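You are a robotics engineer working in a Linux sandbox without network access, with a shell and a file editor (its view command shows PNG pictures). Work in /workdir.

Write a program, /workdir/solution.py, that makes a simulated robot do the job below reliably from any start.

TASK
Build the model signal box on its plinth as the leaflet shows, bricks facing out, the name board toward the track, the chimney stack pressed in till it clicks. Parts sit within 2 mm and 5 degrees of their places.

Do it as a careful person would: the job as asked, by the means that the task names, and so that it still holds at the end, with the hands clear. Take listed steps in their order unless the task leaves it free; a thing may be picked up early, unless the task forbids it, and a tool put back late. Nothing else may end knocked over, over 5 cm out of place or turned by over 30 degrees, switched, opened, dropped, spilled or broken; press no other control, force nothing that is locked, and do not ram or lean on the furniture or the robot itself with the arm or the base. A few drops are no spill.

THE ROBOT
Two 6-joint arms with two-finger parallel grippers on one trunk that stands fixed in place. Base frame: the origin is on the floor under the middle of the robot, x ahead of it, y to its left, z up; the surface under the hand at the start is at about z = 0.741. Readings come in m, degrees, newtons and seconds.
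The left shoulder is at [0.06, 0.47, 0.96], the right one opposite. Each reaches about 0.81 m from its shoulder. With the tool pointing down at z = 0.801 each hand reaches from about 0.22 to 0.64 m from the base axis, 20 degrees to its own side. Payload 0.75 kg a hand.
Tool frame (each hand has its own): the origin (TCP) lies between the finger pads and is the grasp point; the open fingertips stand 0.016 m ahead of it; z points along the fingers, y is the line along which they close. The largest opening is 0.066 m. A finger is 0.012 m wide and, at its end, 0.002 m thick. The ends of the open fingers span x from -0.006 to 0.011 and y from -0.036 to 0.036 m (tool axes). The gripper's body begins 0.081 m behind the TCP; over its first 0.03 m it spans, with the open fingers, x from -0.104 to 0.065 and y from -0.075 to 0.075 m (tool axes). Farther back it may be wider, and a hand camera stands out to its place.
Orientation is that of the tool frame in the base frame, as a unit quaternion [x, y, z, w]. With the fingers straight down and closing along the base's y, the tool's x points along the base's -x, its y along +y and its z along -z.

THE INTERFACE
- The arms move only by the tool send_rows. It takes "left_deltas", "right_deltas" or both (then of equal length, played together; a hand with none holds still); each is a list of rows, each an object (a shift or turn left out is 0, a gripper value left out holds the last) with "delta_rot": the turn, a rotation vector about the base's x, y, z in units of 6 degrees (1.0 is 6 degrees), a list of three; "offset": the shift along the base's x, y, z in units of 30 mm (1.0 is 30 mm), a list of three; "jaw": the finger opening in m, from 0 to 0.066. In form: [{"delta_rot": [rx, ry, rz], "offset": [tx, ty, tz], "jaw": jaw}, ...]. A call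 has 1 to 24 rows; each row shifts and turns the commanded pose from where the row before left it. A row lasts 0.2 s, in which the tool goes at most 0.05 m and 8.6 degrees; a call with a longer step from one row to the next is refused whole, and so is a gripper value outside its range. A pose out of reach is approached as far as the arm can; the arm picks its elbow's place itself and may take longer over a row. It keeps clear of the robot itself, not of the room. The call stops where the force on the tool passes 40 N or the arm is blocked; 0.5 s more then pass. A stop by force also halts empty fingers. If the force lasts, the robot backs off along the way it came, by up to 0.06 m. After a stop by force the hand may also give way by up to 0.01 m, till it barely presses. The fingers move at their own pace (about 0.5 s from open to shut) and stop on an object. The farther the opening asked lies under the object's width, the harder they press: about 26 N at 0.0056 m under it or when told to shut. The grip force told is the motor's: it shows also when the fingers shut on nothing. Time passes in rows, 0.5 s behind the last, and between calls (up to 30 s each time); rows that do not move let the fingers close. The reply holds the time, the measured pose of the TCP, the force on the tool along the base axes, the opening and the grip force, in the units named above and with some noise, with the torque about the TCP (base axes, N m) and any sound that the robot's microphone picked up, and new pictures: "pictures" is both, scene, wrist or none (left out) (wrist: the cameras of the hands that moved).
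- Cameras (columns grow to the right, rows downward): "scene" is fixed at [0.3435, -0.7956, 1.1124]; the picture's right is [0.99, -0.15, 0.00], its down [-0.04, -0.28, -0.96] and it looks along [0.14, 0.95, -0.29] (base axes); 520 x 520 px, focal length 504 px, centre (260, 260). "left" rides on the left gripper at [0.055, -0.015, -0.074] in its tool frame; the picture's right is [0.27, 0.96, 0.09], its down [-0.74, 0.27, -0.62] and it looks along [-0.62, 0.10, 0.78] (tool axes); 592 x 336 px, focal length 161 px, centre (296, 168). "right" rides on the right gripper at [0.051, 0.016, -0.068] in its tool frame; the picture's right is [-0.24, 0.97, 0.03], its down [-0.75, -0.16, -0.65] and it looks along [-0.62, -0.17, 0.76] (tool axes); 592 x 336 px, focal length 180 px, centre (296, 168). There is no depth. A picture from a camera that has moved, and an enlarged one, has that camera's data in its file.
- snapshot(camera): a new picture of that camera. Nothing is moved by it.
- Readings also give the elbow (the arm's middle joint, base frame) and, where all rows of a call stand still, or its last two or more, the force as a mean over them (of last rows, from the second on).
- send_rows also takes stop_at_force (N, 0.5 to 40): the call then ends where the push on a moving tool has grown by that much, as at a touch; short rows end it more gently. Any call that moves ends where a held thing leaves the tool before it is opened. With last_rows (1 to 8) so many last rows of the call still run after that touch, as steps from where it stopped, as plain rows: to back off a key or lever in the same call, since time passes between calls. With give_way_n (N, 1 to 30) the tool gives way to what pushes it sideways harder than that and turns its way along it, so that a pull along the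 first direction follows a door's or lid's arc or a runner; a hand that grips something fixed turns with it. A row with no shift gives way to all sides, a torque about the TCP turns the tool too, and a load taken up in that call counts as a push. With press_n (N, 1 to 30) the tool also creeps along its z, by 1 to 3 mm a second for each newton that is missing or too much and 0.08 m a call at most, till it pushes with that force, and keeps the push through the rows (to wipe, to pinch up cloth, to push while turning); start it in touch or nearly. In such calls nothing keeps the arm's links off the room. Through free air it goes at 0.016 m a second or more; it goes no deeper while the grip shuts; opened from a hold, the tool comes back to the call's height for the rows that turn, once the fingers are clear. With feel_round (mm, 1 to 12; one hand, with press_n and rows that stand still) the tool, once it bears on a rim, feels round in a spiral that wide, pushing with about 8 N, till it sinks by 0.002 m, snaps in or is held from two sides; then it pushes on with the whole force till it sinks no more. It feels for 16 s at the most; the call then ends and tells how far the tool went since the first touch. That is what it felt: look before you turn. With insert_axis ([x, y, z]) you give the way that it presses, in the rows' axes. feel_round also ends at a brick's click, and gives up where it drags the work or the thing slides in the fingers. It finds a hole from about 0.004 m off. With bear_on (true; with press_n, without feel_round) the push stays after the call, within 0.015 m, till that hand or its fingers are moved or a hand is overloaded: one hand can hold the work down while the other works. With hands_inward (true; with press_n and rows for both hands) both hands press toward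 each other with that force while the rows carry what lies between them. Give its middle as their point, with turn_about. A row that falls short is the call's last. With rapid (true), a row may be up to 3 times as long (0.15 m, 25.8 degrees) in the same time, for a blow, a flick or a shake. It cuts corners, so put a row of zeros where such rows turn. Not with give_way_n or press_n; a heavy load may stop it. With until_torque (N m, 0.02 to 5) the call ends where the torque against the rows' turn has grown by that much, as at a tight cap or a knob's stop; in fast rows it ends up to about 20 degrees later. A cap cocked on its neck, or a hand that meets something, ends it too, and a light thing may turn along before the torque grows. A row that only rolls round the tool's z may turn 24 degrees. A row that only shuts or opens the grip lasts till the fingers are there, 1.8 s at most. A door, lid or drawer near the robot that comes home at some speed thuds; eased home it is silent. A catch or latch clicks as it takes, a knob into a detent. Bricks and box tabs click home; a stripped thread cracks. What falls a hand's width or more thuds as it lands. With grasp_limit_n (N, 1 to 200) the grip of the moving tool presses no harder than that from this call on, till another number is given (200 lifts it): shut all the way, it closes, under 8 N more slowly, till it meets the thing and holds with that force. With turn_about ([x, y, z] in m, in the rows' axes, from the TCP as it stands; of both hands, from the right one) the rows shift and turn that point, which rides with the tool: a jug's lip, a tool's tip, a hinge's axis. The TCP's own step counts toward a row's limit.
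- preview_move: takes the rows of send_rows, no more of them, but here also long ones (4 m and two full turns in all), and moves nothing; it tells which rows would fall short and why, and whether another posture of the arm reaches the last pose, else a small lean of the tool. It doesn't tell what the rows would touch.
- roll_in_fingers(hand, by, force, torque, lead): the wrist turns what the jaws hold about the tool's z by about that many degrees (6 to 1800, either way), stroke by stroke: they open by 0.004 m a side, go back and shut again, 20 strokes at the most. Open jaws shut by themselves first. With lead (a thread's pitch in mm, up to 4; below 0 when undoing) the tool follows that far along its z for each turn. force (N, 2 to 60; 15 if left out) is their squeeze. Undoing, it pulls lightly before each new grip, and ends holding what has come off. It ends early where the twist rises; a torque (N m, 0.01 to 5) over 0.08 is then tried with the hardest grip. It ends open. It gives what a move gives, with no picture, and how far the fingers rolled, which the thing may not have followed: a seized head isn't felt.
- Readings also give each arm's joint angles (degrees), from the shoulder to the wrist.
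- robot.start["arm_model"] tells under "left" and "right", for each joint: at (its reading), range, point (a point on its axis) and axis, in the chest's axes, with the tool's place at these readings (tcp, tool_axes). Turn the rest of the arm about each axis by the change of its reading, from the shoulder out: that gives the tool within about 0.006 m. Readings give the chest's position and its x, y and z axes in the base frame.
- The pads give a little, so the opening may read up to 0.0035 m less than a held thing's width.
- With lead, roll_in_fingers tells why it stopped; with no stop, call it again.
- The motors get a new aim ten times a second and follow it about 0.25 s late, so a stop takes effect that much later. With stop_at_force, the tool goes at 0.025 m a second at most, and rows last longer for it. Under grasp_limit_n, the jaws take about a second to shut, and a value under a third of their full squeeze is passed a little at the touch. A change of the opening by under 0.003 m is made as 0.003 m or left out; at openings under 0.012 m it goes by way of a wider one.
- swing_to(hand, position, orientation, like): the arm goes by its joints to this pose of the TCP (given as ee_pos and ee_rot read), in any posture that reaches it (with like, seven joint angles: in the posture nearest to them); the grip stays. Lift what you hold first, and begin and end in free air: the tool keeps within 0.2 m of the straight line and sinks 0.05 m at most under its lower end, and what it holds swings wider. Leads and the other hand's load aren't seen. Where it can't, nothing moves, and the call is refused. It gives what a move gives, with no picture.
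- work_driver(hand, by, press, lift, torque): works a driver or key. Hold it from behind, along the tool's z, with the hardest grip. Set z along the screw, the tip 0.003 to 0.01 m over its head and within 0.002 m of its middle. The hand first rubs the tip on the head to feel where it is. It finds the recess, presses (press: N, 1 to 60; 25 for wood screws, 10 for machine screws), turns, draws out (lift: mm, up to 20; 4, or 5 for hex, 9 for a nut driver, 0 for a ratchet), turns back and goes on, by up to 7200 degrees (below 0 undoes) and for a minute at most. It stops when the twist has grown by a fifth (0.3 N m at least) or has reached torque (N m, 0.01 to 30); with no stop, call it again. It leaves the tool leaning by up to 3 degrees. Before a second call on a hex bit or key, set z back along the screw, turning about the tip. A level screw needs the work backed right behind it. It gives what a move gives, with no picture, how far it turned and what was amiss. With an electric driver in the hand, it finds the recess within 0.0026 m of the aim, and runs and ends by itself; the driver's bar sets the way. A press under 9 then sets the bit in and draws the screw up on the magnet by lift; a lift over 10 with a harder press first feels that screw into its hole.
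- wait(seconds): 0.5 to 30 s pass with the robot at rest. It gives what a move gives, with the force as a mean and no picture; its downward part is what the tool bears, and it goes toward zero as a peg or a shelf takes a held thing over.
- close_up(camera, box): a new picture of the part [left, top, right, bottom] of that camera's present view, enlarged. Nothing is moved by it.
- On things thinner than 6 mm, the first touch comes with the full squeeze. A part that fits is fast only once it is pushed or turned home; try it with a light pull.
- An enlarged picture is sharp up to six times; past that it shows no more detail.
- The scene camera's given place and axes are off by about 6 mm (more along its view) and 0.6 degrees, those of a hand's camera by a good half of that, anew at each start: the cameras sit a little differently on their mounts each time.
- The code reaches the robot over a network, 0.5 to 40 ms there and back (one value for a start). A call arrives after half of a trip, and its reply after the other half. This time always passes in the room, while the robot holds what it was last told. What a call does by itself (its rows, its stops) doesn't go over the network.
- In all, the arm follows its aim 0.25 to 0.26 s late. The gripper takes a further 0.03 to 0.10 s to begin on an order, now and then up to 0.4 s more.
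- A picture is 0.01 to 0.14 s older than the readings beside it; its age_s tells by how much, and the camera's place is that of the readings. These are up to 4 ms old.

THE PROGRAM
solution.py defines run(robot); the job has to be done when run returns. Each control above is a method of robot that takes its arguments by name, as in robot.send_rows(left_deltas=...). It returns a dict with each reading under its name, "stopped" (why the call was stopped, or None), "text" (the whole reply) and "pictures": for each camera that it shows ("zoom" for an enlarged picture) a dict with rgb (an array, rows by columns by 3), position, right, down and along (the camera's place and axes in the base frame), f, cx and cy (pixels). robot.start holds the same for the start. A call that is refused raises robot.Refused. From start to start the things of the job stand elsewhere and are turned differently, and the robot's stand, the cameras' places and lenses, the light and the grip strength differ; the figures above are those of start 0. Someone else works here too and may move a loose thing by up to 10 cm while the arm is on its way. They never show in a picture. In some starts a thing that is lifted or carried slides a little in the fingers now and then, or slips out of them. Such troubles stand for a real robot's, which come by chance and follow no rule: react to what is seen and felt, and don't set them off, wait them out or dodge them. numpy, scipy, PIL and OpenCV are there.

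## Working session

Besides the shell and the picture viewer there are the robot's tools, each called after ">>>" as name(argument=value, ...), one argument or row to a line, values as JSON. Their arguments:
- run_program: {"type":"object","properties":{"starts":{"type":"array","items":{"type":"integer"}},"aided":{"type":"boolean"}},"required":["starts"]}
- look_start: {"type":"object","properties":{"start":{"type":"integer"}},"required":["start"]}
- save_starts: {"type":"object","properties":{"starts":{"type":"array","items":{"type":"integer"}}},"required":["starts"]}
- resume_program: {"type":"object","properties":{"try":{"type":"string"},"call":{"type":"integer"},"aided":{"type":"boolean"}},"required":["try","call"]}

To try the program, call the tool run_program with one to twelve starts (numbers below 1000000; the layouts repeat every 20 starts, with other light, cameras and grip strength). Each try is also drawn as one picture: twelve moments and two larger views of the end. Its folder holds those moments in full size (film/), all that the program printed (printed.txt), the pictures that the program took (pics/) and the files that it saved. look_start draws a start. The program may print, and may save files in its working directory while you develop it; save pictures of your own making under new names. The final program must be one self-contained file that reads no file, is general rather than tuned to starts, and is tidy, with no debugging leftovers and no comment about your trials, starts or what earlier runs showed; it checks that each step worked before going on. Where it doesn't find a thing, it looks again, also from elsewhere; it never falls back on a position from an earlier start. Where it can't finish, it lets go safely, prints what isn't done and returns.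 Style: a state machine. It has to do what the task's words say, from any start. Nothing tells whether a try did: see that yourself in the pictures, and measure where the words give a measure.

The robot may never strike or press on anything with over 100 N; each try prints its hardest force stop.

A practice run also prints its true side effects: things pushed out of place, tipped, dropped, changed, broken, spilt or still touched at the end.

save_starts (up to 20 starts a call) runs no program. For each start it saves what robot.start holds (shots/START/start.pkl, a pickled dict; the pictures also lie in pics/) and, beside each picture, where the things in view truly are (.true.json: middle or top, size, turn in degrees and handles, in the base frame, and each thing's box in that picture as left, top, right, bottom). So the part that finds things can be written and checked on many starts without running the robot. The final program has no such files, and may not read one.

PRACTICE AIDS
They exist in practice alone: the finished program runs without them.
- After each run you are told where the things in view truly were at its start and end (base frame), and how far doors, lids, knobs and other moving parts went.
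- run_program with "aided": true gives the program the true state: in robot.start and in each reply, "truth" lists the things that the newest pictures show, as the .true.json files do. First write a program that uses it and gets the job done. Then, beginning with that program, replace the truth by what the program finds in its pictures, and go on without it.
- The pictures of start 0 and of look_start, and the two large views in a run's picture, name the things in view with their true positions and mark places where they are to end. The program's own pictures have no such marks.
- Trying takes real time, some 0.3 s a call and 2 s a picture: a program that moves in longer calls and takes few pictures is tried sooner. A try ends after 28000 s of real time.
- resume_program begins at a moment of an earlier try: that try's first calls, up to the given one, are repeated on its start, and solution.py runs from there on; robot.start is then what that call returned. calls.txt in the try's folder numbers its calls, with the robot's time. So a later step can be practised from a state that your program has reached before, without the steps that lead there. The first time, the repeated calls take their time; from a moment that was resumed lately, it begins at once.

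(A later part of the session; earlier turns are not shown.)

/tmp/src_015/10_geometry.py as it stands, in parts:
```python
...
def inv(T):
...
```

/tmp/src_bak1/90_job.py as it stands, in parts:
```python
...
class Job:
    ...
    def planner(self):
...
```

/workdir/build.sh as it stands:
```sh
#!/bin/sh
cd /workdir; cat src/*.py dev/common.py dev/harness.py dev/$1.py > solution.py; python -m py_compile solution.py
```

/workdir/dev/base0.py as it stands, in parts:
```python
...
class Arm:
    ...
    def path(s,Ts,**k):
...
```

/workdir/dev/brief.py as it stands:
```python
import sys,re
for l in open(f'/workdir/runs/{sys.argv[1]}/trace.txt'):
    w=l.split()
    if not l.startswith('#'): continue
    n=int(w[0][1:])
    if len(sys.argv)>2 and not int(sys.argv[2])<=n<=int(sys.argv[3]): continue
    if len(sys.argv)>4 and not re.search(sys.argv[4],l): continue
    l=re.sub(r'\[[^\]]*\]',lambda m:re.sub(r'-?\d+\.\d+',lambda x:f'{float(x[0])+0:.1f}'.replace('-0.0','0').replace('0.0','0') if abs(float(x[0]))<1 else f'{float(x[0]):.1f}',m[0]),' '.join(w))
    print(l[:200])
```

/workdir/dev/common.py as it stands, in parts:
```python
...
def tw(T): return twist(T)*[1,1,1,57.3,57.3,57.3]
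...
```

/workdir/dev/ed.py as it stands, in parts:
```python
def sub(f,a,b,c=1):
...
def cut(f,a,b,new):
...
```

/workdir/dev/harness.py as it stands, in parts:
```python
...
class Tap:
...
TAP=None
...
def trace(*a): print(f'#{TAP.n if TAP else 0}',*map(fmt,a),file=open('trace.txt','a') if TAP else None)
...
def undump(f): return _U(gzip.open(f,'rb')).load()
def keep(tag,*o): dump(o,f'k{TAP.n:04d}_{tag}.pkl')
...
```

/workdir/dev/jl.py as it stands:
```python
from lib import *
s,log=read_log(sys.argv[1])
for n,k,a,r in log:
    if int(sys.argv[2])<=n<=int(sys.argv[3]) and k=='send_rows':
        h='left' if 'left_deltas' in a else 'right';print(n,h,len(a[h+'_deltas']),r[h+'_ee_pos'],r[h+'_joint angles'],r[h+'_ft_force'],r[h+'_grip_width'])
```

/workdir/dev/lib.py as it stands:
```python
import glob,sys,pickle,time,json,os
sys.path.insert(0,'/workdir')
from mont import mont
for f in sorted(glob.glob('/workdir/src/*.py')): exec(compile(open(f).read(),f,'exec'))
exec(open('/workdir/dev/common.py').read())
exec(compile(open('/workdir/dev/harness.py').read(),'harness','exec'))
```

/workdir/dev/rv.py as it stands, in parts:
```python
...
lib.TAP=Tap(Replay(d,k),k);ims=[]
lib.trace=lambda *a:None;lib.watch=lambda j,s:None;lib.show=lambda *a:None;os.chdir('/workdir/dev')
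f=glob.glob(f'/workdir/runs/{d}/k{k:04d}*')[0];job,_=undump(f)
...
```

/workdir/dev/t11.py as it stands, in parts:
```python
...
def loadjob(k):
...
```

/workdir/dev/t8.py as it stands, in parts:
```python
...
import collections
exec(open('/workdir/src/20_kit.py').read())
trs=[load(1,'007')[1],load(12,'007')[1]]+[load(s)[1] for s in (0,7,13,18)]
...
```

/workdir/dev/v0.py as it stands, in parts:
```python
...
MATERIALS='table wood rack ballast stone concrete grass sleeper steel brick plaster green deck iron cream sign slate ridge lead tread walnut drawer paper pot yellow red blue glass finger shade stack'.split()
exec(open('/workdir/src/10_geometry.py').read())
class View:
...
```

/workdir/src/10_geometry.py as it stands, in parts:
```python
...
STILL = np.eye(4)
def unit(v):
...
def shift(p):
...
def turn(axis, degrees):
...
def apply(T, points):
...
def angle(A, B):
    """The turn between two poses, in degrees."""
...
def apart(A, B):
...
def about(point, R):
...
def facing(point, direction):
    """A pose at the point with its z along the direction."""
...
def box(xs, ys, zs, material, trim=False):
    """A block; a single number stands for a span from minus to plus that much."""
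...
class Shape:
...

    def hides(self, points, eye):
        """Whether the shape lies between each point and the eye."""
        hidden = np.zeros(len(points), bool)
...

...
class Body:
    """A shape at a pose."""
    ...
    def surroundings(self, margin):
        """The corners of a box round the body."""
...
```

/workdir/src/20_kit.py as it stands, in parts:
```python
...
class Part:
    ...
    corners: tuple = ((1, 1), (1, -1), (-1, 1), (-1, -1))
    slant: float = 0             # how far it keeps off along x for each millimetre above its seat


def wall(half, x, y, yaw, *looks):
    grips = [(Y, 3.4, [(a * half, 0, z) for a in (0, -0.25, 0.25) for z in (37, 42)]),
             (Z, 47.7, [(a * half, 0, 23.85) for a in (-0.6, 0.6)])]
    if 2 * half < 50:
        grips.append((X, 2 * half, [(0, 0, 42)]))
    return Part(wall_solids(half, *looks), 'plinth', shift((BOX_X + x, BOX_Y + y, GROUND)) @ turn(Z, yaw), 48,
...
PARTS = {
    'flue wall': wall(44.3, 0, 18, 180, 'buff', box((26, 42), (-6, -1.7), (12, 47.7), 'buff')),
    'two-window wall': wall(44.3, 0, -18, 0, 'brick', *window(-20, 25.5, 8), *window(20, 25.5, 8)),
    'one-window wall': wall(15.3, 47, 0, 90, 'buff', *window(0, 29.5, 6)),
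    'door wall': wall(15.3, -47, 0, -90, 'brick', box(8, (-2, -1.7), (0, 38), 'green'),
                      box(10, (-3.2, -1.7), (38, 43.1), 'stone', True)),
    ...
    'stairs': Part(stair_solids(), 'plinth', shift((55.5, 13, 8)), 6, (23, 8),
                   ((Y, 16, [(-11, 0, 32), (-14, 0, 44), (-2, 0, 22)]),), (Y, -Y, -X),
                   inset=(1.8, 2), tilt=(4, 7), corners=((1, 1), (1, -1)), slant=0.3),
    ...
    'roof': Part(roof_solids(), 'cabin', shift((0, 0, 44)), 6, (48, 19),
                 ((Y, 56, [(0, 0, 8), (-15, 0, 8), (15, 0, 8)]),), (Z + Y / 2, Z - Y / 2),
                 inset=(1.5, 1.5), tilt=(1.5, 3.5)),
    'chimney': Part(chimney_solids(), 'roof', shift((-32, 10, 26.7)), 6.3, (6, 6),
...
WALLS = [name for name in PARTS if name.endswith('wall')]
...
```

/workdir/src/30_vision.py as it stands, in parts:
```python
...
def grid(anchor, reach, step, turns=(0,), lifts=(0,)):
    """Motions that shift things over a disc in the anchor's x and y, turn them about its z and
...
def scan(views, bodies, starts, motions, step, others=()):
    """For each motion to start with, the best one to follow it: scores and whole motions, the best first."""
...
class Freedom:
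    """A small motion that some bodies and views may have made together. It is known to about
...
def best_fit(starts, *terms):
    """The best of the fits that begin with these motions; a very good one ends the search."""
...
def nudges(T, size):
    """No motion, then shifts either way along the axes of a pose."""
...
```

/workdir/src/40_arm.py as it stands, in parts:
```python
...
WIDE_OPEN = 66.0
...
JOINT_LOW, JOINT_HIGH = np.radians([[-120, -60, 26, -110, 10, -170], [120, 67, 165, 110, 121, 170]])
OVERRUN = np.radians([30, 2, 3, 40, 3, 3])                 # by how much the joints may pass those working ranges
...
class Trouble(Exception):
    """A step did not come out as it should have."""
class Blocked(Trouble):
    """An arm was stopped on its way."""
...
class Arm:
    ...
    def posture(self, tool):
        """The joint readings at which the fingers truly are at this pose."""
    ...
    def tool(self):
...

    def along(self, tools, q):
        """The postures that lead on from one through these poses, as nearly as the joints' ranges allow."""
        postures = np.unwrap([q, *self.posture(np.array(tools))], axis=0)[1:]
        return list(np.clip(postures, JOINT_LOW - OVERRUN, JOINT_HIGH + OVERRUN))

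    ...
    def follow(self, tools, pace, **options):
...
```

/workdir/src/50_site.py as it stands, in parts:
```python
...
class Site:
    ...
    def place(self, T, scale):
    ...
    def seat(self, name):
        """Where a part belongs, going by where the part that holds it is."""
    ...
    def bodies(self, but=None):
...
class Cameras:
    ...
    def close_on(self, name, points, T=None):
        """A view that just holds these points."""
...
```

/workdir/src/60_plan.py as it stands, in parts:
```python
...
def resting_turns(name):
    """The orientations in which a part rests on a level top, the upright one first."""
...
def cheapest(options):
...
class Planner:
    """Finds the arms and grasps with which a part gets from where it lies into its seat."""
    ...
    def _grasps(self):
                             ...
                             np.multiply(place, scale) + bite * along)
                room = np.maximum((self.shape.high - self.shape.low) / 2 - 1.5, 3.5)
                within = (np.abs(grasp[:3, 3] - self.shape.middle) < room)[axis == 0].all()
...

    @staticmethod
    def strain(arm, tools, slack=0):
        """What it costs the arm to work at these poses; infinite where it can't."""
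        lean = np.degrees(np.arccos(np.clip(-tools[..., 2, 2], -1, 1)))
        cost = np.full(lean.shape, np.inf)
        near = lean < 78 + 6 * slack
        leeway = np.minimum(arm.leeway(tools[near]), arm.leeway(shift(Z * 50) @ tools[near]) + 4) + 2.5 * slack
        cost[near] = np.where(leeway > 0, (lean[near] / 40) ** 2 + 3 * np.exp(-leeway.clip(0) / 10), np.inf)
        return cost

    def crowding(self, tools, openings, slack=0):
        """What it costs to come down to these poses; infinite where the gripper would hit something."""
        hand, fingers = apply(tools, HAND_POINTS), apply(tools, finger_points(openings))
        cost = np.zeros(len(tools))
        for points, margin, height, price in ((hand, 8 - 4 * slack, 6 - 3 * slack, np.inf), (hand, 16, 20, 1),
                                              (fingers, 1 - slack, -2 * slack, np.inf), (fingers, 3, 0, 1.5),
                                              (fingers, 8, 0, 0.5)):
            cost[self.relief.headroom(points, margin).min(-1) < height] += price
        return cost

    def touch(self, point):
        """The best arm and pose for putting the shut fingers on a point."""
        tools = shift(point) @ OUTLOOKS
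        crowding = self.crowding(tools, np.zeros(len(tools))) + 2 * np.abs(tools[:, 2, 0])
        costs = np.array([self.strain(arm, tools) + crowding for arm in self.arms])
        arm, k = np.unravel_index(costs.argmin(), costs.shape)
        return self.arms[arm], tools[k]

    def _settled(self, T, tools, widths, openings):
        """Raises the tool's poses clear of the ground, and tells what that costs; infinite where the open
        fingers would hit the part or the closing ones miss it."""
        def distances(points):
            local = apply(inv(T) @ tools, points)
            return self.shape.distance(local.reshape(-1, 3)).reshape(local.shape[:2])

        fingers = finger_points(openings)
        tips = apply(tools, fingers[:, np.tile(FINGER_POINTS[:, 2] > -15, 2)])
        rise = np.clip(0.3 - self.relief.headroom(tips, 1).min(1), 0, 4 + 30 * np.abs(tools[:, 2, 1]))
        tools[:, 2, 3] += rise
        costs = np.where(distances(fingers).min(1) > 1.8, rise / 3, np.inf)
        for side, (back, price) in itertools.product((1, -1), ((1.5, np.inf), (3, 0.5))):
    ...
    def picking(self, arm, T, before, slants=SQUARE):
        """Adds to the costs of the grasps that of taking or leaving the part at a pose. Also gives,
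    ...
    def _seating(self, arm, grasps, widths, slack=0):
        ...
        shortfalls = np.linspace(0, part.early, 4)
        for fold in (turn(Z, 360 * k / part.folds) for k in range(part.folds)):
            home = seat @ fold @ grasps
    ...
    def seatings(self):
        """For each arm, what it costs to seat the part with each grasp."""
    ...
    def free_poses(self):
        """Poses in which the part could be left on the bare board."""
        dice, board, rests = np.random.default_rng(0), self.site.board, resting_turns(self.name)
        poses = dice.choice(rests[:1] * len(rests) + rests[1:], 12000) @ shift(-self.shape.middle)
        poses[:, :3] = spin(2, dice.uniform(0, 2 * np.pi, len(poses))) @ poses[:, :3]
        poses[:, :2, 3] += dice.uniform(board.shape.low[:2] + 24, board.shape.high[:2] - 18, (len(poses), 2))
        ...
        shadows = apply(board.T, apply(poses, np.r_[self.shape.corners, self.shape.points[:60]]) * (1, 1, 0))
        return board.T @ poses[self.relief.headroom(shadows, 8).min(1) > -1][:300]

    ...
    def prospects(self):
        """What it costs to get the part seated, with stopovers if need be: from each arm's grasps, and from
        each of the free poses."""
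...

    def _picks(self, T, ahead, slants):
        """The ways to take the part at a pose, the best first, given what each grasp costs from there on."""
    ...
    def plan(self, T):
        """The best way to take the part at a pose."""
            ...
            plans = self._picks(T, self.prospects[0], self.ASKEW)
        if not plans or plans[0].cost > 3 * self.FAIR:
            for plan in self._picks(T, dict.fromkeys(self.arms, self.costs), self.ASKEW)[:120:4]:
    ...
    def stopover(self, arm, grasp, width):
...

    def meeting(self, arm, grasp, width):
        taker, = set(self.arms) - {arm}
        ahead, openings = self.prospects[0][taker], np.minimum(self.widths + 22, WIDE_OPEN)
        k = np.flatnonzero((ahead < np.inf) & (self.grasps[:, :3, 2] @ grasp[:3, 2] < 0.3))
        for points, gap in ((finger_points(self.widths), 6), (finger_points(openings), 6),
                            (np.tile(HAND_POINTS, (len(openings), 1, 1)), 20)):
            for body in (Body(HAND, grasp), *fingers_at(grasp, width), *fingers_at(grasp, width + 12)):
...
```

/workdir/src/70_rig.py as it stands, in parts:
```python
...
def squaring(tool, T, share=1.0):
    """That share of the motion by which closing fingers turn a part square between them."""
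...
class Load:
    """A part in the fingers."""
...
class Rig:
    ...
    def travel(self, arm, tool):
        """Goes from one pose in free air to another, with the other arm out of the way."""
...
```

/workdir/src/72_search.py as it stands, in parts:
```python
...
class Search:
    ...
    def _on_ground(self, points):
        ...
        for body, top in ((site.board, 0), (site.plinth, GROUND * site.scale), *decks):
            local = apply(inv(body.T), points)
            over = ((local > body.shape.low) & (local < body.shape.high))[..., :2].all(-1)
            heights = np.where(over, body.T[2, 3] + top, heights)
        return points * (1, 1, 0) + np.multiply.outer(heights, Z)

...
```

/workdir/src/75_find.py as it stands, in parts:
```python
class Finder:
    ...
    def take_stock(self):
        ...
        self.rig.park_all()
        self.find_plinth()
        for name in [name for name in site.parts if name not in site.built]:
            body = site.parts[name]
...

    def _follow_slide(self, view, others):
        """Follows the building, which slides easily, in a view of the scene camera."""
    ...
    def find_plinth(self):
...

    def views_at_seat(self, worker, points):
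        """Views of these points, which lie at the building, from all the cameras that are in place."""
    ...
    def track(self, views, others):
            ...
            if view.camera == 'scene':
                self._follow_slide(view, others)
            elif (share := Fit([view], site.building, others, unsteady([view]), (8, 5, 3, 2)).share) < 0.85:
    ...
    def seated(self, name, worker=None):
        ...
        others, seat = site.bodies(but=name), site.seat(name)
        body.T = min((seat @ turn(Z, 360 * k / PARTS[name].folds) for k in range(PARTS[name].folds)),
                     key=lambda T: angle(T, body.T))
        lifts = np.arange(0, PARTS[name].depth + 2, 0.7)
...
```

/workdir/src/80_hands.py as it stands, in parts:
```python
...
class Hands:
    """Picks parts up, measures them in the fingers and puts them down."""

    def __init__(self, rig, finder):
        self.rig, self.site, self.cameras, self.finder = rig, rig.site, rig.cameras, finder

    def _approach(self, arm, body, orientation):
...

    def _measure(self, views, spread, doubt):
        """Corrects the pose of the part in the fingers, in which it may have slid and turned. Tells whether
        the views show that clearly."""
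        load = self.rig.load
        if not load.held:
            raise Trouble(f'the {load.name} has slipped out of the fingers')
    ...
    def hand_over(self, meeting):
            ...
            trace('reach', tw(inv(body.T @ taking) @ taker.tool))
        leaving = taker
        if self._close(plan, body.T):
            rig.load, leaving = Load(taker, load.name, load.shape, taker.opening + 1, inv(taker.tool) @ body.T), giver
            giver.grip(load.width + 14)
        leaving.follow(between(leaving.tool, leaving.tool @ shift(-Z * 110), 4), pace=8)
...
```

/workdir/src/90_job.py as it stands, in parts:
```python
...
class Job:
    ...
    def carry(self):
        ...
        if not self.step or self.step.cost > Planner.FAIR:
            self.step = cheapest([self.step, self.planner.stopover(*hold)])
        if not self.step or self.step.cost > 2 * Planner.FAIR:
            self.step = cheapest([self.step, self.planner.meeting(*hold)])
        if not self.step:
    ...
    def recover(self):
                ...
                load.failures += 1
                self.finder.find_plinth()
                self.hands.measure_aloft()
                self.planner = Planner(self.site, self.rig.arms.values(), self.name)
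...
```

```bash
cd /workdir && python dev/brief.py 024_start49 200 1300 "seek|inspect|=====|TROUBLE|closed|askew|carry [SM]|press" | cut -c1-130 | tail -32; cat dev/t32.py dev/t11.py; for s in 40 41 43 46 49 57; do grep " lower 0 " runs/024_start$s/trace.txt | sed 's/.*\[//;s/\]//' ; done | python -c "
import numpy as np,sys
a=np.loadtxt(sys.stdin);print(len(a),a.mean(0).round(2),a.std(0).round(2),np.percentile(a[:,2],[5,25,50,75,95,100]))"
```

```text
#827 inspect stove stove 1.90 [0 -0.2 -0.5 0.1 0.2 -0.4]
#827 ===== stove left 1.85 lean 22.54 cant -0.09 [0 -1.5 13.2]
#841 closed 10.40 11.73
#845 grip vs plan [-0.1 -0.1 -0.1 -0.1 -0.1 0] askew 0.08
#897 inspect lever frame lever frame 1.83 [0 -0.2 -0.2 0.4 0.2 0]
#897 ===== lever frame left 2.22 lean 15.06 cant 0.12 [1.0 0 8.3]
#911 closed 10.20 11.26
#915 grip vs plan [0.2 0.1 -0.2 -0.4 0 -0.3] askew 0.53
#964 inspect cabin cabin 1.64 [-0.7 0.2 -0.2 0 0.1 0]
#964 ===== cabin right 7.46 lean 22.53 cant 0.01 [-47.4 -2.3 35.8]
#975 closed 1.80 2.82
#979 grip vs plan [0.2 0.1 -0.1 0.7 -0.1 0] askew 0.74
#979 carry Stopover 4.91
#997 inspect cabin cabin 1.57 [0.1 -1.5 0.9 -0.1 -0.2 -0.3]
#997 ===== cabin right 1.39 lean 14.80 cant -0.08 [17.2 0 34.6]
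#1009 closed 42.10 43.17
#1011 TROUBLE the right arm stopped: stopped in row 7 (right hand): the held thing left the tool; the commanded pose is now the me
#1025 seek cabin cabin 1.62 1.62 [277.6 2.2 21.8]
#1031 inspect cabin cabin 1.51 [0 -0.2 -0.2 -0.2 0 0.1]
#1031 ===== cabin right 10.18 lean 37.35 cant 0.05 [-47.4 1.6 40.1]
#1043 closed 1.60 2.82
#1047 grip vs plan [-4.7 0 3.0 -15.1 0.4 -19.8] askew 0.10
#1091 inspect roof roof 2.14 [-0.3 0.3 0.3 0.1 0.1 0]
#1091 ===== roof right 4.58 lean 14.96 cant 0.11 [12.5 0 2.2]
#1102 closed 51.70 52.55
#1106 grip vs plan [0.7 0.1 -0.4 -0.3 0.3 0.1] askew 0.29
#1152 inspect chimney chimney 1.59 [-0.1 0.2 -0.7 0.7 0.1 0.1]
#1152 ===== chimney left 3.35 lean 29.13 cant 0.12 [0 -1.7 14.9]
#1163 closed 12.10 11.26
#1167 grip vs plan [-0.4 0.1 0.4 -0.6 4.9 -1.5] askew 1.62
#1218 press 4 [472.2 41.2 901.3] [1.6 -1.4 7.4] 0
#1219 press 8 [472.3 41.3 900.6] [-3.5 2.8 10.7] 1
from t11 import *
# flat walls / odd rests: planner coverage
k=int(sys.argv[1]);rng=np.random.default_rng(k)
for n in PARTS:
    if len(sys.argv)>2 and not any(n.startswith(q) for q in sys.argv[2:]): continue
    job=loadjob(k);upto(job,n);site=job.site;P=Planner(site,job.rig.arms.values(),n);out=[]
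    for i,r in enumerate(resting_turns(n)):
        F=[T for T in P.free_poses if abs(T[2,:3]@r[2,:3]-1)<1e-3][:3];t0=time.time()
        out.append(f'{r[2,:3].round(1)+0}: '+' '.join((lambda p:f'{p.cost:.0f}' if p else '**')(P.plan(T)) for T in F)+f' ({time.time()-t0:.0f}s)')
    print(n,len(P.grasps),*out,flush=True)
from sv import *
def loadjob(k):
    f=sorted(glob.glob(DIRS[k]+'/k*_INSPECT.pkl')+glob.glob(DIRS[k]+'/k*_SURVEY.pkl'))[0]
    job,_=undump(f);site=job.site;site.place(site.T,site.scale)
    site.parts={n:Body(site.shapes[n],POSES[k,n]) for n in PARTS};site.built=[]
    return job
def upto(job,name):
    site=job.site
    for n in PARTS:
        if n==name: break
        site.parts[n]=Body(site.shapes[n],site.seat(n));site.built.append(n)
if __name__=='__main__':
  for k in map(int,sys.argv[1:]):
    job=loadjob(k);site=job.site;out=[]
    for n in PARTS:
        t0=time.time();P=Planner(site,job.rig.arms.values(),n);p=P.plan(site.parts[n].T)
        out.append(f'{n[:4]} '+(f'{p.arm.name[0]}{"R" if "prospects" in vars(P) else ""} {p.cost:.1f}' if p else '**NONE**')+(f' ({time.time()-t0:.0f}s)' if time.time()-t0>6 else '')+' |')
        site.parts[n]=Body(site.shapes[n],site.seat(n));site.built.append(n)
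    print(k,*out,flush=True)
85 [-0.08  0.03  0.21 -0.    0.02  0.    4.17] [0.82 0.87 1.21 0.22 0.24 0.16 1.46] [-1.916 -0.46   0.21   1.04   2.066  3.15 ]
```

```bash
cd /workdir && cat > /tmp/e.py <<'E'
import sys
sys.path.insert(0,'/workdir/dev'); from ed import *
# A
sub('src/40_arm.py','''    def along(self, tools, q):
        """The postures that lead on from one through these poses, as nearly as the joints' ranges allow."""
        postures = np.unwrap([q, *self.posture(np.array(tools))], axis=0)[1:]
''','''    def _reaching(self, tool):
        """The posture for a pose; if that is too far off, the tool leans outward till its tips get there."""
        axis = unit(np.cross(tool[:3, 2], tool[:3, 3] - self.shoulder))
        postures = self.posture(np.array([about(tool[:3, 3], turn(axis, lean)) @ tool for lean in np.arange(0, 40, 0.5)]))
        return postures[np.argmax(postures[:, 2] > JOINT_LOW[2] - OVERRUN[2])]

    def along(self, tools, q):
        """The postures that lead on from one through these poses, as nearly as the joints' ranges allow."""
        postures = np.unwrap([q, *map(self._reaching, tools)], axis=0)[1:]
''')
# B, E
sub('src/20_kit.py',"grips.append((X, 2 * half, [(0, 0, 42)]))","grips.append((X, 2 * half, [(0, 0, 23.85)]))")
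sub('src/20_kit.py','''    slant: float = 0             # how far it keeps off along x for each millimetre above its seat
''','''    slant: float = 0             # how far it keeps off along x for each millimetre above its seat

    @property
    def like_turns(self):
        return [turn(Z, 360 * k / self.folds) for k in range(self.folds)]
''')
sub('src/60_plan.py',"for fold in (turn(Z, 360 * k / part.folds) for k in range(part.folds)):","for fold in part.like_turns:")
sub('src/75_find.py','''min((seat @ turn(Z, 360 * k / PARTS[name].folds) for k in range(PARTS[name].folds)),
                     key=lambda T: angle(T, body.T))''','''min(seat @ PARTS[name].like_turns, key=lambda T: angle(T, body.T))''')
sub('src/60_plan.py','''        """Poses in which the part could be left on the bare board."""
        dice, board, rests = np.random.default_rng(0), self.site.board, resting_turns(self.name)
        poses = dice.choice(rests[:1] * len(rests) + rests[1:], 12000) @ shift(-self.shape.middle)
''','''        """Poses in which the part could be left on the bare board. A wall would not stay upright there."""
        dice, board = np.random.default_rng(0), self.site.board
        lying = [rest @ fold for rest in resting_turns(self.name)[1:] for fold in self.part.like_turns]
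        poses = dice.choice(lying + [STILL] * 3 * (self.name not in WALLS), 12000) @ shift(-self.shape.middle)
''')
sub('src/60_plan.py',".min(1) > -1][:300]",".min(1) > -1][:360]")
# C
cut('src/75_find.py','    def _follow_slide','    def views_at_seat','''    def _slide(self, view, bodies, others):
        """How bodies have slid together, as a view of the scene camera has it."""
        anchor = bodies[0].T
        terms = [view], bodies, others, [Freedom(bodies, anchor, self.SLIDING)], (12, 8, 5, 3, 2)
        fit = best_fit(nudges(anchor, 4)[:5], *terms)
        if fit.share < 0.7:
            found = scan([view], bodies[:1], grid(anchor, 0, 1, range(-36, 37, 12)), grid(anchor, 110, 3, range(-6, 6, 2)),
                         3, [*bodies, *others])
            far = best_fit([nudge @ motion for _, motion in found[:2] for nudge in nudges(anchor, 4)[:5]], *terms)
            fit = far if far.share > fit.share + 0.08 else fit
        trace('  slide', len(bodies[0].shape.solids), fit.share, fit.x[0, [0, 1, 5]] * [1, 1, 57])
        return fit.motion if fit.share > 0.55 else STILL

    def _follow_building(self, view, others):
        motion = self._slide(view, self.site.building, others)
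        for body in self.site.building:
            body.T = motion @ body.T

    def find_ground(self):
        """Follows the board, with all that lies on it, and the building; both slide easily. Tells whether they have."""
        site = self.site
        board, before = site.board, site.plinth.T
        loose = [body for name, body in site.parts.items() if name not in site.built]
        motion = self._slide(self.cameras.close_on('scene', board.surroundings(20)), [board], site.building + loose)
        for body in (*(body for body in loose if board.spans(body.middle)), board):
            body.T = motion @ body.T
        self._follow_building(self.cameras.close_on('scene', site.plinth.surroundings(60)), loose)
        return max(apart(board.T, motion @ board.T) + 5 * angle(motion, STILL), apart(before, site.plinth.T)) > 4

''')
sub('src/75_find.py',"self._follow_slide(view, others)","self._follow_building(view, others)")
sub('src/75_find.py',"        self.find_plinth()\n","        self.find_ground()\n")
sub('src/10_geometry.py','''    def hides(self, points, eye):
        back = inv(self.T)''','''    def spans(self, points):
        """Whether each point is right above or below the body's box."""
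        local = apply(inv(self.T), points)
        return ((local > self.shape.low) & (local < self.shape.high))[..., :2].all(-1)

    def hides(self, points, eye):
        back = inv(self.T)''')
sub('src/72_search.py','''            local = apply(inv(body.T), points)
            over = ((local > body.shape.low) & (local < body.shape.high))[..., :2].all(-1)
            heights = np.where(over, body.T[2, 3] + top, heights)
''','''            heights = np.where(body.spans(points), body.T[2, 3] + top, heights)
''')
sub('src/90_job.py','''        load = self.rig.load
        hold = load.arm''','''        if self.finder.find_ground():
            self.planner = Planner(self.site, self.rig.arms.values(), self.name)
        load = self.rig.load
        hold = load.arm''')
sub('src/90_job.py','''                self.finder.find_plinth()
''','')
# D
cut('src/80_hands.py','''    @staticmethod
    def _close''','    def _measure','''    @staticmethod
    def _close(plan, grip):
        """Shuts the fingers on a part at that pose among them and tells whether they have it; if not, they open again."""
        plan.arm.grip(0)
        trace('closed', plan.arm.opening, plan.width)
        widest = plan.width + 3.5 + angle(squaring(STILL, grip), STILL) / 2
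        if min(0.8 * plan.width, plan.width - 2.2) < plan.arm.opening < widest:
            return True
        plan.arm.grip(plan.opening)
        return False

    def pick(self, name, plan, wary):
        """Takes the part. If wary, it gives up at the least doubt that the part is still in its place. A standing
        wall is righted and drawn out of its rack with a light grip, so as not to jolt the board; for a lying
        one, the fingers go down till they touch the ground."""
        arm, body = plan.arm, self.site.parts[name]
        taking, standing = inv(body.T) @ plan.pick, name in WALLS and body.T[2, 2] > 0.99

        def goal():
            righting = about(apply(body.T, Z * 4), inv(facing(0, body.T[:3, 2]))) if standing else STILL
            return righting @ body.T @ taking

        self._approach(arm, body, goal())
        arm.grip(WIDE_OPEN)
        first = self.cameras.close_on(arm.name, body.surroundings(10))
        if not self.finder.refine(name, [first], 8) and wary:
            raise Trouble(f'the {name} is no longer where it was')
        self.rig.travel(arm, shift(Z * 45) @ goal())
        self._lower(arm, goal(), (28,))
        if not self.finder.refine(name, [first, self.cameras.close_on(arm.name, body.surroundings(6))], 2) and wary:
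            raise Trouble(f'the {name} is no longer where it was')
        arm.grip(plan.opening)
        self._lower(arm, goal(), (16, 6, -2 if name in WALLS and not standing else 0))
        arm.grip(0, self.LIGHT_GRIP)
        trace('light', arm.opening, arm.reply[arm.name + '_gripper_force'])
        grip = inv(arm.tool) @ goal() @ inv(taking)
        if standing:
            arm.follow([shift(Z * 14) @ arm.tool], pace=2)
        if not self._close(plan, grip):
            self.rise(arm)
            raise Trouble(f'the fingers did not close on the {name}')
        self.rig.load = Load(arm, name, body.shape, arm.opening + 1, grip)
        del self.site.parts[name]
        self.rise(arm)
        self.measure_aloft()
        trace('grip vs plan', tw(self.rig.load.grip @ taking), 'askew', angle(squaring(STILL, self.rig.load.grip), STILL), arm.reply[arm.name + '_gripper_force'])

''')
sub('src/80_hands.py','''and puts them down."""

''','''and puts them down."""

    LIGHT_GRIP = 4    # newtons

''')
sub('src/80_hands.py','''        leaving = taker
        if self._close(plan, body.T):
            rig.load, leaving = Load(taker, load.name, load.shape, taker.opening + 1, inv(taker.tool) @ body.T), giver
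''','''        leaving, grip = taker, inv(taker.tool) @ body.T
        if self._close(plan, grip):
            rig.load, leaving = Load(taker, load.name, load.shape, taker.opening + 1, grip), giver
''')
E
python /tmp/e.py; cat dev/ed.py; cd dev; export OMP_NUM_THREADS=1; cat > t39.py <<'E'
from t11 import *
for k in map(int,sys.argv[1:]):
    job=loadjob(k);site=job.site;out=[]
    for n in PARTS:
        P=Planner(site,job.rig.arms.values(),n);out.append(n[:4]+' '+'/'.join(f'{c.min():.0f}' for c in P.seatings.values()))
        site.parts[n]=Body(site.shapes[n],site.seat(n));site.built.append(n)
    print(k,site.T[:2,3].round(),*out,flush=True)
E
(python t39.py 0 1 2 3 4 5 6 7 8 9 > /tmp/s1.txt & python t39.py 10 11 12 13 14 15 16 17 18 19 > /tmp/s2.txt; wait); cat /tmp/s1.txt /tmp/s2.txt
```

```text
def sub(f,a,b,c=1):
    f='/workdir/'+f;s=open(f).read();assert a in s,(f,a);open(f,'w').write(s.replace(a,b,c))
def cut(f,a,b,new):
    f='/workdir/'+f;s=open(f).read();i=s.index(a);j=s.index(b,i) if b else len(s);open(f,'w').write(s[:i]+new+s[j:])
0 [401.   7.] flue 0/1 two- 0/1 one- 1/1 door 1/3 floo 1/1 stai 5/1 desk 0/1 stov 0/1 leve 1/2 cabi 0/1 roof 1/1 chim 0/1
1 [438.  30.] flue 0/2 two- 0/1 one- 1/2 door 1/inf floo 1/2 stai 5/1 desk 0/1 stov 0/2 leve 1/4 cabi 0/1 roof 1/2 chim 0/2
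2 [391.  -3.] flue 1/1 two- 0/1 one- 2/1 door 1/3 floo 1/1 stai 5/1 desk 1/1 stov 0/1 leve 1/2 cabi 0/1 roof 1/1 chim 0/1
3 [379. -86.] flue 1/0 two- 1/0 one- inf/1 door 1/1 floo 1/1 stai inf/0 desk 1/0 stov 1/0 leve 2/1 cabi 1/0 roof 1/1 chim 0/0
4 [442.  -8.] flue 1/1 two- 1/1 one- 2/1 door 1/4 floo 1/1 stai inf/1 desk 1/1 stov 0/1 leve 2/2 cabi 1/1 roof 1/1 chim 0/1
5 [428. -36.] flue 1/1 two- 1/0 one- 3/1 door 1/2 floo 1/1 stai inf/1 desk 1/0 stov 1/1 leve 2/2 cabi 1/1 roof 1/1 chim 0/1
6 [442. -70.] flue 2/1 two- 1/0 one- inf/1 door 2/2 floo 2/1 stai inf/0 desk 2/0 stov 1/1 leve 2/1 cabi 1/0 roof 2/1 chim 1/1
7 [431. -50.] flue 1/1 two- 1/0 one- 3/1 door 1/2 floo 2/1 stai inf/0 desk 1/0 stov 1/1 leve 2/1 cabi 1/0 roof 1/1 chim 1/1
8 [427.  19.] flue 0/1 two- 0/1 one- 2/1 door 1/inf floo 1/2 stai 5/1 desk 0/1 stov 0/2 leve 1/3 cabi 0/1 roof 1/1 chim 0/2
9 [450.  -3.] flue 1/1 two- 1/1 one- 3/1 door 1/3 floo 1/2 stai inf/1 desk 1/1 stov 1/2 leve 2/3 cabi 1/1 roof 1/1 chim 0/1
10 [ 384. -111.] flue 2/0 two- 1/0 one- inf/1 door 2/1 floo 2/1 stai inf/0 desk 2/0 stov 1/0 leve 2/1 cabi 1/0 roof 2/1 chim 1/0
11 [ 370. -134.] flue 2/0 two- 1/0 one- inf/1 door 2/1 floo 2/1 stai inf/0 desk 2/0 stov 1/0 leve 3/1 cabi 1/0 roof 2/1 chim 1/0
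12 [401.  11.] flue 0/1 two- 0/1 one- 1/1 door 1/3 floo 1/1 stai 4/1 desk 0/1 stov 0/1 leve 1/2 cabi 0/1 roof 1/1 chim 0/1
13 [396.  49.] flue 0/2 two- 0/1 one- 1/2 door 1/inf floo 1/2 stai 2/1 desk 0/1 stov 0/2 leve 1/3 cabi 0/1 roof 1/2 chim 0/2
14 [461. -60.] flue 2/1 two- 1/1 one- inf/1 door 2/2 floo 2/1 stai inf/1 desk 2/1 stov 1/1 leve 2/2 cabi 1/1 roof 2/1 chim 1/1
15 [345.  16.] flue 0/1 two- 0/0 one- 1/1 door 1/3 floo 1/1 stai 2/1 desk 0/0 stov 0/1 leve 1/1 cabi 0/0 roof 1/1 chim 0/1
16 [411.  63.] flue 0/2 two- 0/1 one- 1/2 door 1/inf floo 1/2 stai 2/1 desk 0/1 stov 0/2 leve 1/5 cabi 0/2 roof 1/2 chim 0/2
17 [410.   1.] flue 1/1 two- 0/1 one- 2/1 door 1/3 floo 1/1 stai 6/1 desk 1/1 stov 0/1 leve 1/2 cabi 0/1 roof 1/1 chim 0/1
18 [345. 117.] flue 0/2 two- 0/1 one- 1/inf door 1/inf floo 1/2 stai 0/1 desk 0/1 stov 0/2 leve 1/5 cabi 0/1 roof 1/2 chim 0/2
19 [380.  -8.] flue 0/1 two- 0/0 one- 2/1 door 1/2 floo 1/1 stai 5/0 desk 0/0 stov 0/1 leve 1/1 cabi 0/0 roof 1/1 chim 0/1
```

```bash
cd /workdir && cat > /tmp/e.py <<'E'
import sys
sys.path.insert(0,'/workdir/dev'); from ed import *
sub('src/60_plan.py',"/ 2 - 1.5, 3.5)","/ 2 - 1.5, 4.2)")
sub('src/20_kit.py',"((Y, 16, [(-11, 0, 32), (-14, 0, 44), (-2, 0, 22)]),), (Y, -Y, -X),","((Y, 16, [(-11, 0, 32), (-14, 0, 44), (-2, 0, 22)]), (X, 46, [(0, 0, 6)])), (Y, -Y, -X),")
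sub('src/20_kit.py',"((Y, 56, [(0, 0, 8), (-15, 0, 8), (15, 0, 8)]),), (Z + Y / 2, Z - Y / 2),\n                 inset","((Y, 56, [(0, 0, 8), (-15, 0, 8), (15, 0, 8)]), (Y, 38, [(-12, 0, 2), (12, 0, 2)])),\n                 (Z + Y / 2, Z - Y / 2), inset")
cut('src/60_plan.py','''        """What it costs to get the part seated, with stopovers''','    def _picks','''        """What it costs to get the part seated: from each arm's grasps, and from each of the free poses. The way
        may lead through stopovers and, where these are of no use, a hand-over."""
        leaving = {arm: np.array([self.picking(arm, T, 0 * self.costs)[0] for T in self.free_poses]) for arm in self.arms}
        ahead = self.seatings
        for rounds in range(6):
            resting = self.DETOUR + np.min([(leaving[arm] + ahead[arm]).min(1) for arm in self.arms], 0)
            ahead = {arm: np.minimum(ahead[arm], self.costs + (leaving[arm].T + resting).min(1)) for arm in self.arms}
            for arm in self.arms if rounds == 2 else ():
                stranded = leaving[arm][(resting == np.inf) & (leaving[arm].min(1) < self.FAIR)] + self.costs
                for k in set(stranded.argmin(1)):
                    if meeting := self._meeting(arm, self.grasps[k], self.widths[k], ahead):
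                        ahead[arm][k] = self.costs[k] + meeting.cost
        return ahead, resting

''')
sub('src/60_plan.py',"plans[0].cost > 3 * self.FAIR","plans[0].cost > 2 * self.FAIR")
sub('src/60_plan.py','''    def meeting(self, arm, grasp, width):
        taker, = set(self.arms) - {arm}
        ahead, openings = self.prospects[0][taker], np''','''    def meeting(self, arm, grasp, width):
        return self._meeting(arm, grasp, width, self.prospects[0])

    def _meeting(self, arm, grasp, width, prospects):
        taker, = set(self.arms) - {arm}
        ahead, openings = prospects[taker], np''')
sub('src/90_job.py','''self.planner.stopover(*hold)])
        if not self.step or self.step.cost > 2 * Planner.FAIR:
            self.step = cheapest([self.step, self.planner.meeting(*hold)])''','''self.planner.stopover(*hold), self.planner.meeting(*hold)])''')
E
python /tmp/e.py; cd dev; export OMP_NUM_THREADS=1; (timeout 570 python t32.py 1 > /tmp/s1.txt 2>&1 & timeout 570 python t32.py 6 > /tmp/s2.txt 2>&1; wait); cat /tmp/s1.txt /tmp/s2.txt
```

```text
flue wall 1748 [0. 0. 1.]:  (0s) [ 0. -1.  0.]: 16 17 16 (31s) [0.1 1.  0. ]: 13 12 12 (25s)
two-window wall 2104 [0. 0. 1.]:  (0s) [ 0. -1.  0.]: 15 17 16 (29s) [0. 1. 0.]: 14 13 13 (19s)
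one-window wall 2296 [0. 0. 1.]:  (0s) [ 0. -1.  0.]: 18 18 15 (48s) [0. 1. 0.]: 14 14 14 (27s)
door wall 2296 [0. 0. 1.]:  (0s) [ 0. -1.  0.]: 18 26 26 (34s) [0. 1. 0.]: 14 14 14 (28s)
floor 864 [0. 0. 1.]: 4 14 4 (21s) [ 0.  0. -1.]: 16 16 19 (17s)
stairs 1126 [0. 0. 1.]: 8 1 1 (11s) [ 0. -1.  0.]: 21 18 ** (12s) [0. 1. 0.]: 16 17 11 (12s) [1. 0. 0.]: 8 9 17 (6s)
desk 524 [0. 0. 1.]: 4 1 8 (6s) [ 0. -1.  0.]: 13 9 13 (2s) [-1.  0.  0.]: 4 5 10 (1s) [ 0.  0. -1.]: 12 13 15 (6s)
stove 488 [0. 0. 1.]: 3 2 0 (0s) [ 0. -1.  0.]: 13 8 13 (7s)
lever frame 1100 [0. 0. 1.]: 8 5 4 (15s) [ 0. -1.  0.]: 10 19 7 (4s) [0. 1. 0.]: 14 11 19 (4s)
cabin 1110 [0. 0. 1.]: 2 10 3 (25s) [ 0. -1.  0.]: 13 15 11 (8s) [0. 1. 0.]: 16 16 11 (15s) [ 0.  0. -1.]: 14 17 18 (26s)
roof 892 [0. 0. 1.]: 3 12 4 (12s) [-0.1  0.  -1. ]: 13 15 13 (17s) [ 0.   0.6 -0.8]: ** ** ** (0s)
chimney 504 [0. 0. 1.]: 7 2 0 (7s) [ 0. -1.  0.]: 13 8 7 (2s)
flue wall 1798 [0. 0. 1.]:  (0s) [ 0. -1.  0.]: 17 15 15 (41s) [0.1 1.  0. ]: 13 13 14 (25s)
two-window wall 2122 [0. 0. 1.]:  (0s) [ 0. -1.  0.]: 14 14 15 (53s) [0. 1. 0.]: 14 14 15 (20s)
one-window wall 2314 [0. 0. 1.]:  (0s) [ 0. -1.  0.]: 25 24 25 (48s) [0. 1. 0.]: 25 24 15 (25s)
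door wall 2314 [0. 0. 1.]:  (0s) [ 0. -1.  0.]: 23 14 15 (54s) [0. 1. 0.]: 14 14 15 (27s)
floor 864 [0. 0. 1.]: 1 11 5 (18s) [ 0.  0. -1.]: 14 21 19 (18s)
stairs 1130 [0. 0. 1.]: 8 1 1 (12s) [ 0. -1.  0.]: 19 15 16 (17s) [0. 1. 0.]: 17 21 22 (7s) [1. 0. 0.]: 5 10 12 (4s)
desk 532 [0. 0. 1.]: 4 4 1 (0s) [ 0. -1.  0.]: 10 5 5 (6s) [-1.  0.  0.]: 6 5 6 (1s) [ 0.  0. -1.]: 12 12 11 (4s)
stove 504 [0. 0. 1.]: 4 1 2 (0s) [ 0. -1.  0.]: 9 7 5 (6s)
lever frame 1108 [0. 0. 1.]: 10 2 1 (16s) [ 0. -1.  0.]: 20 7 7 (5s) [0. 1. 0.]: 13 23 14 (6s)
cabin 1154 [0. 0. 1.]: 8 1 5 (28s) [ 0. -1.  0.]: 9 11 9 (3s) [0. 1. 0.]: 11 15 10 (7s) [ 0.  0. -1.]: 17 21 28 (13s)
roof 892 [0. 0. 1.]: 1 6 1 (15s) [-0.1  0.  -1. ]: 14 15 13 (22s) [ 0.   0.6 -0.8]: ** ** ** (0s)
chimney 520 [0. 0. 1.]: 13 1 2 (8s) [ 0. -1.  0.]: 7 4 6 (1s)
```

```bash
cd /workdir && cat > dev/e6.py <<'E'

class Enough(BaseException): pass
CONF=__import__('runpy').run_path('/workdir/dev/conf.py');STOP=None
def watch(job,state):
    global JOB
    JOB=job;trace('STATE',state.name,job.name,'t',round(time.time()-T0),'cpu',round(time.process_time()-C0),'MB',__import__('resource').getrusage(0).ru_maxrss>>10)
    if state.name in('INSPECT','CARRY','RECOVER','PRESS'): keep(state.name,job,TAP.truth)
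    if (state.name,job.name)==STOP or os.path.exists('/workdir/dev/STOP'): raise Enough
    if 'meddle' in globals(): meddle(job,state)
def run(robot):
    global TAP,T0,C0,STOP
    T0,C0=time.time(),time.process_time();TAP=Tap(robot)
    try:
        if robot.start['clock']>5:
            f,state,STOP=CONF['RESUME'];f=__import__('glob').glob('/workdir/runs/'+f+'*')[0]
            job,TAP.truth=undump(f);TAP.n=int(os.path.basename(f)[1:5]);job.planner=Planner(job.site,job.rig.arms.values(),job.name);job.run(State[state or f.split('/')[-1][6:-4]])
        else: Job(TAP).run()
    except Enough: pass
    except Exception: trace('CRASH',traceback.format_exc());raise
E
echo "RESUME=('024_start40/k0227',None,('INSERT','flue wall'))" > dev/conf.py; ./build.sh e6; ls runs/024_start57/k04*
```

```text
runs/024_start57/k0445_INSPECT.pkl
runs/024_start57/k0472_CARRY.pkl
runs/024_start57/k0485_INSPECT.pkl
```

>>> resume_program(
  try="024_start40",
  call=227,
)

```text
start 40: the program ran to its end; ended at 573 s after 26 calls; force stops 0; side effects: sb back is still touched; picture: runs/025_start40/film.png
truly, at the start (base frame, m): two-window wall middle [0.499, 0.246, 0.775], turned -92.0 degrees; flue wall middle [0.448, 0.242, 0.775], turned -90.0 degrees; door wall middle [0.371, 0.282, 0.775], turned -90.0 degrees; one-window wall middle [0.371, 0.202, 0.775], turned -90.0 degrees; socketed floor middle [0.55, 0.013, 0.759], turned 7.0 degrees; lever frame middle [0.606, -0.184, 0.764], turned -4.0 degrees; model stove middle [0.559, -0.237, 0.771], turned 85.0 degrees; model desk middle [0.282, -0.226, 0.753], turned -4.0 degrees; glazed cabin middle [0.33, -0.154, 0.776], turned 83.0 degrees; slate roof middle [0.446, -0.193, 0.768], turned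 78.0 degrees; green stair unit middle [0.509, -0.269, 0.78], turned 114.0 degrees; brick chimney stack middle [0.553, -0.057, 0.758], turned 103.0 degrees; signal box plinth middle [0.403, 0.008, 0.782], turned -90.0 degrees; signal box kit board middle [0.446, 0.008, 0.751], turned -90.0 degrees; blue plug middle [0.516, 0.425, 0.747], turned 90.0 degrees
truly, at the end (base frame, m): two-window wall middle [0.499, 0.246, 0.775], turned -92.0 degrees; flue wall middle [0.447, 0.241, 0.858], turned -90.0 degrees; door wall middle [0.371, 0.282, 0.775], turned -90.0 degrees; one-window wall middle [0.371, 0.202, 0.775], turned -90.0 degrees; socketed floor middle [0.55, 0.013, 0.759], turned 7.0 degrees; lever frame middle [0.606, -0.184, 0.764], turned -4.0 degrees; model stove middle [0.559, -0.237, 0.771], turned 85.0 degrees; model desk middle [0.282, -0.226, 0.753], turned -4.0 degrees; glazed cabin middle [0.33, -0.154, 0.776], turned 83.0 degrees; slate roof middle [0.446, -0.193, 0.768], turned 78.0 degrees; green stair unit middle [0.509, -0.269, 0.78], turned 114.0 degrees; brick chimney stack middle [0.553, -0.057, 0.758], turned 103.0 degrees; blue plug middle [0.516, 0.425, 0.747], turned 90.0 degrees; signal box plinth middle [0.403, 0.008, 0.782], turned -90.0 degrees; signal box kit board middle [0.446, 0.008, 0.751], turned -90.0 degrees; red plug middle [0.592, 0.425, 0.747], turned 90.0 degrees
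```

```bash
cd /workdir && python dev/brief.py 025_start40 0 2000 "" | cut -c1-150; python dev/jl.py 025_start40 16 26
```

```text
#227 STATE INSPECT flue wall t 0 cpu 0 MB 153
#234 inspect flue wall flue wall 1.12 [0.4 0.1 -0.2 0 -0.1 0]
#234 ===== flue wall left 0.72 lean 7.87 cant 2.42 [-0.8 0 30.9]
#234 STATE PICK flue wall t 12 cpu 3 MB 227
#237 refine flue wall 0.71 0.44 [-0.1 4.7 0.1 -0.6 0 -0.2]
#239 lower 28 [-0.7 -1.6 -0.8 0 -0.1 0.1] 4.10
#240 refine flue wall 0.70 0.40 [0.3 0.2 0.4 -0.2 -0.1 -0.1]
#242 lower 16 [-0.3 -0.4 -0.1 0.1 -0.4 -0.2] 4.30
#243 lower 6 [-1.7 0.9 -1.9 0.3 0.6 -0.2] 3.60
#244 lower 0 [-0.8 0.1 -0.5 0 0.2 -0.3] 2.70
#245 light 3.30 5.50
#247 closed 2.20 3.38
#251 measure 0.80 [0.7 0.8] 0.37 [-3.9 1.7 -0.5 -0.6 0.3 -0.3]
#251 grip vs plan [-4.1 -0.1 -2.4 -0.6 -0.4 -0.5] askew 0.74 33.30
#251 STATE CARRY flue wall t 35 cpu 4 MB 278
#252 slide 9 0.82 [0.5 0.1 0]
#253 slide 48 0.87 [0 0 0]
#253 carry Way 0.47
#253 STATE INSERT flue wall t 36 cpu 4 MB 278
```

```bash
cd /workdir && cat > dev/e7.py <<'E'

DROPS=None
def meddle(job,state):
    global DROPS
    if DROPS is None:
        r=np.random.default_rng(int(abs(TAP.start['left_ee_pos'][0]*1e4+TAP.start['right_ee_pos'][1]*1e7)));N=list(PARTS)
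        DROPS=[*r.choice(N[:4],2,replace=False),*r.choice(N[4:],4,replace=False)];trace('DROPS',*DROPS)
    if state is State.CARRY and job.name in DROPS:
        DROPS.remove(job.name)
        def carry():
            del job.carry;a=job.rig.load.arm;a.grip(min(a.opening+14,66));a.grip(0);raise Blocked('TEST DROP')
        job.carry=carry
E
cat dev/e6.py >> dev/e7.py; ./build.sh e7
```

```text
(no output)
```

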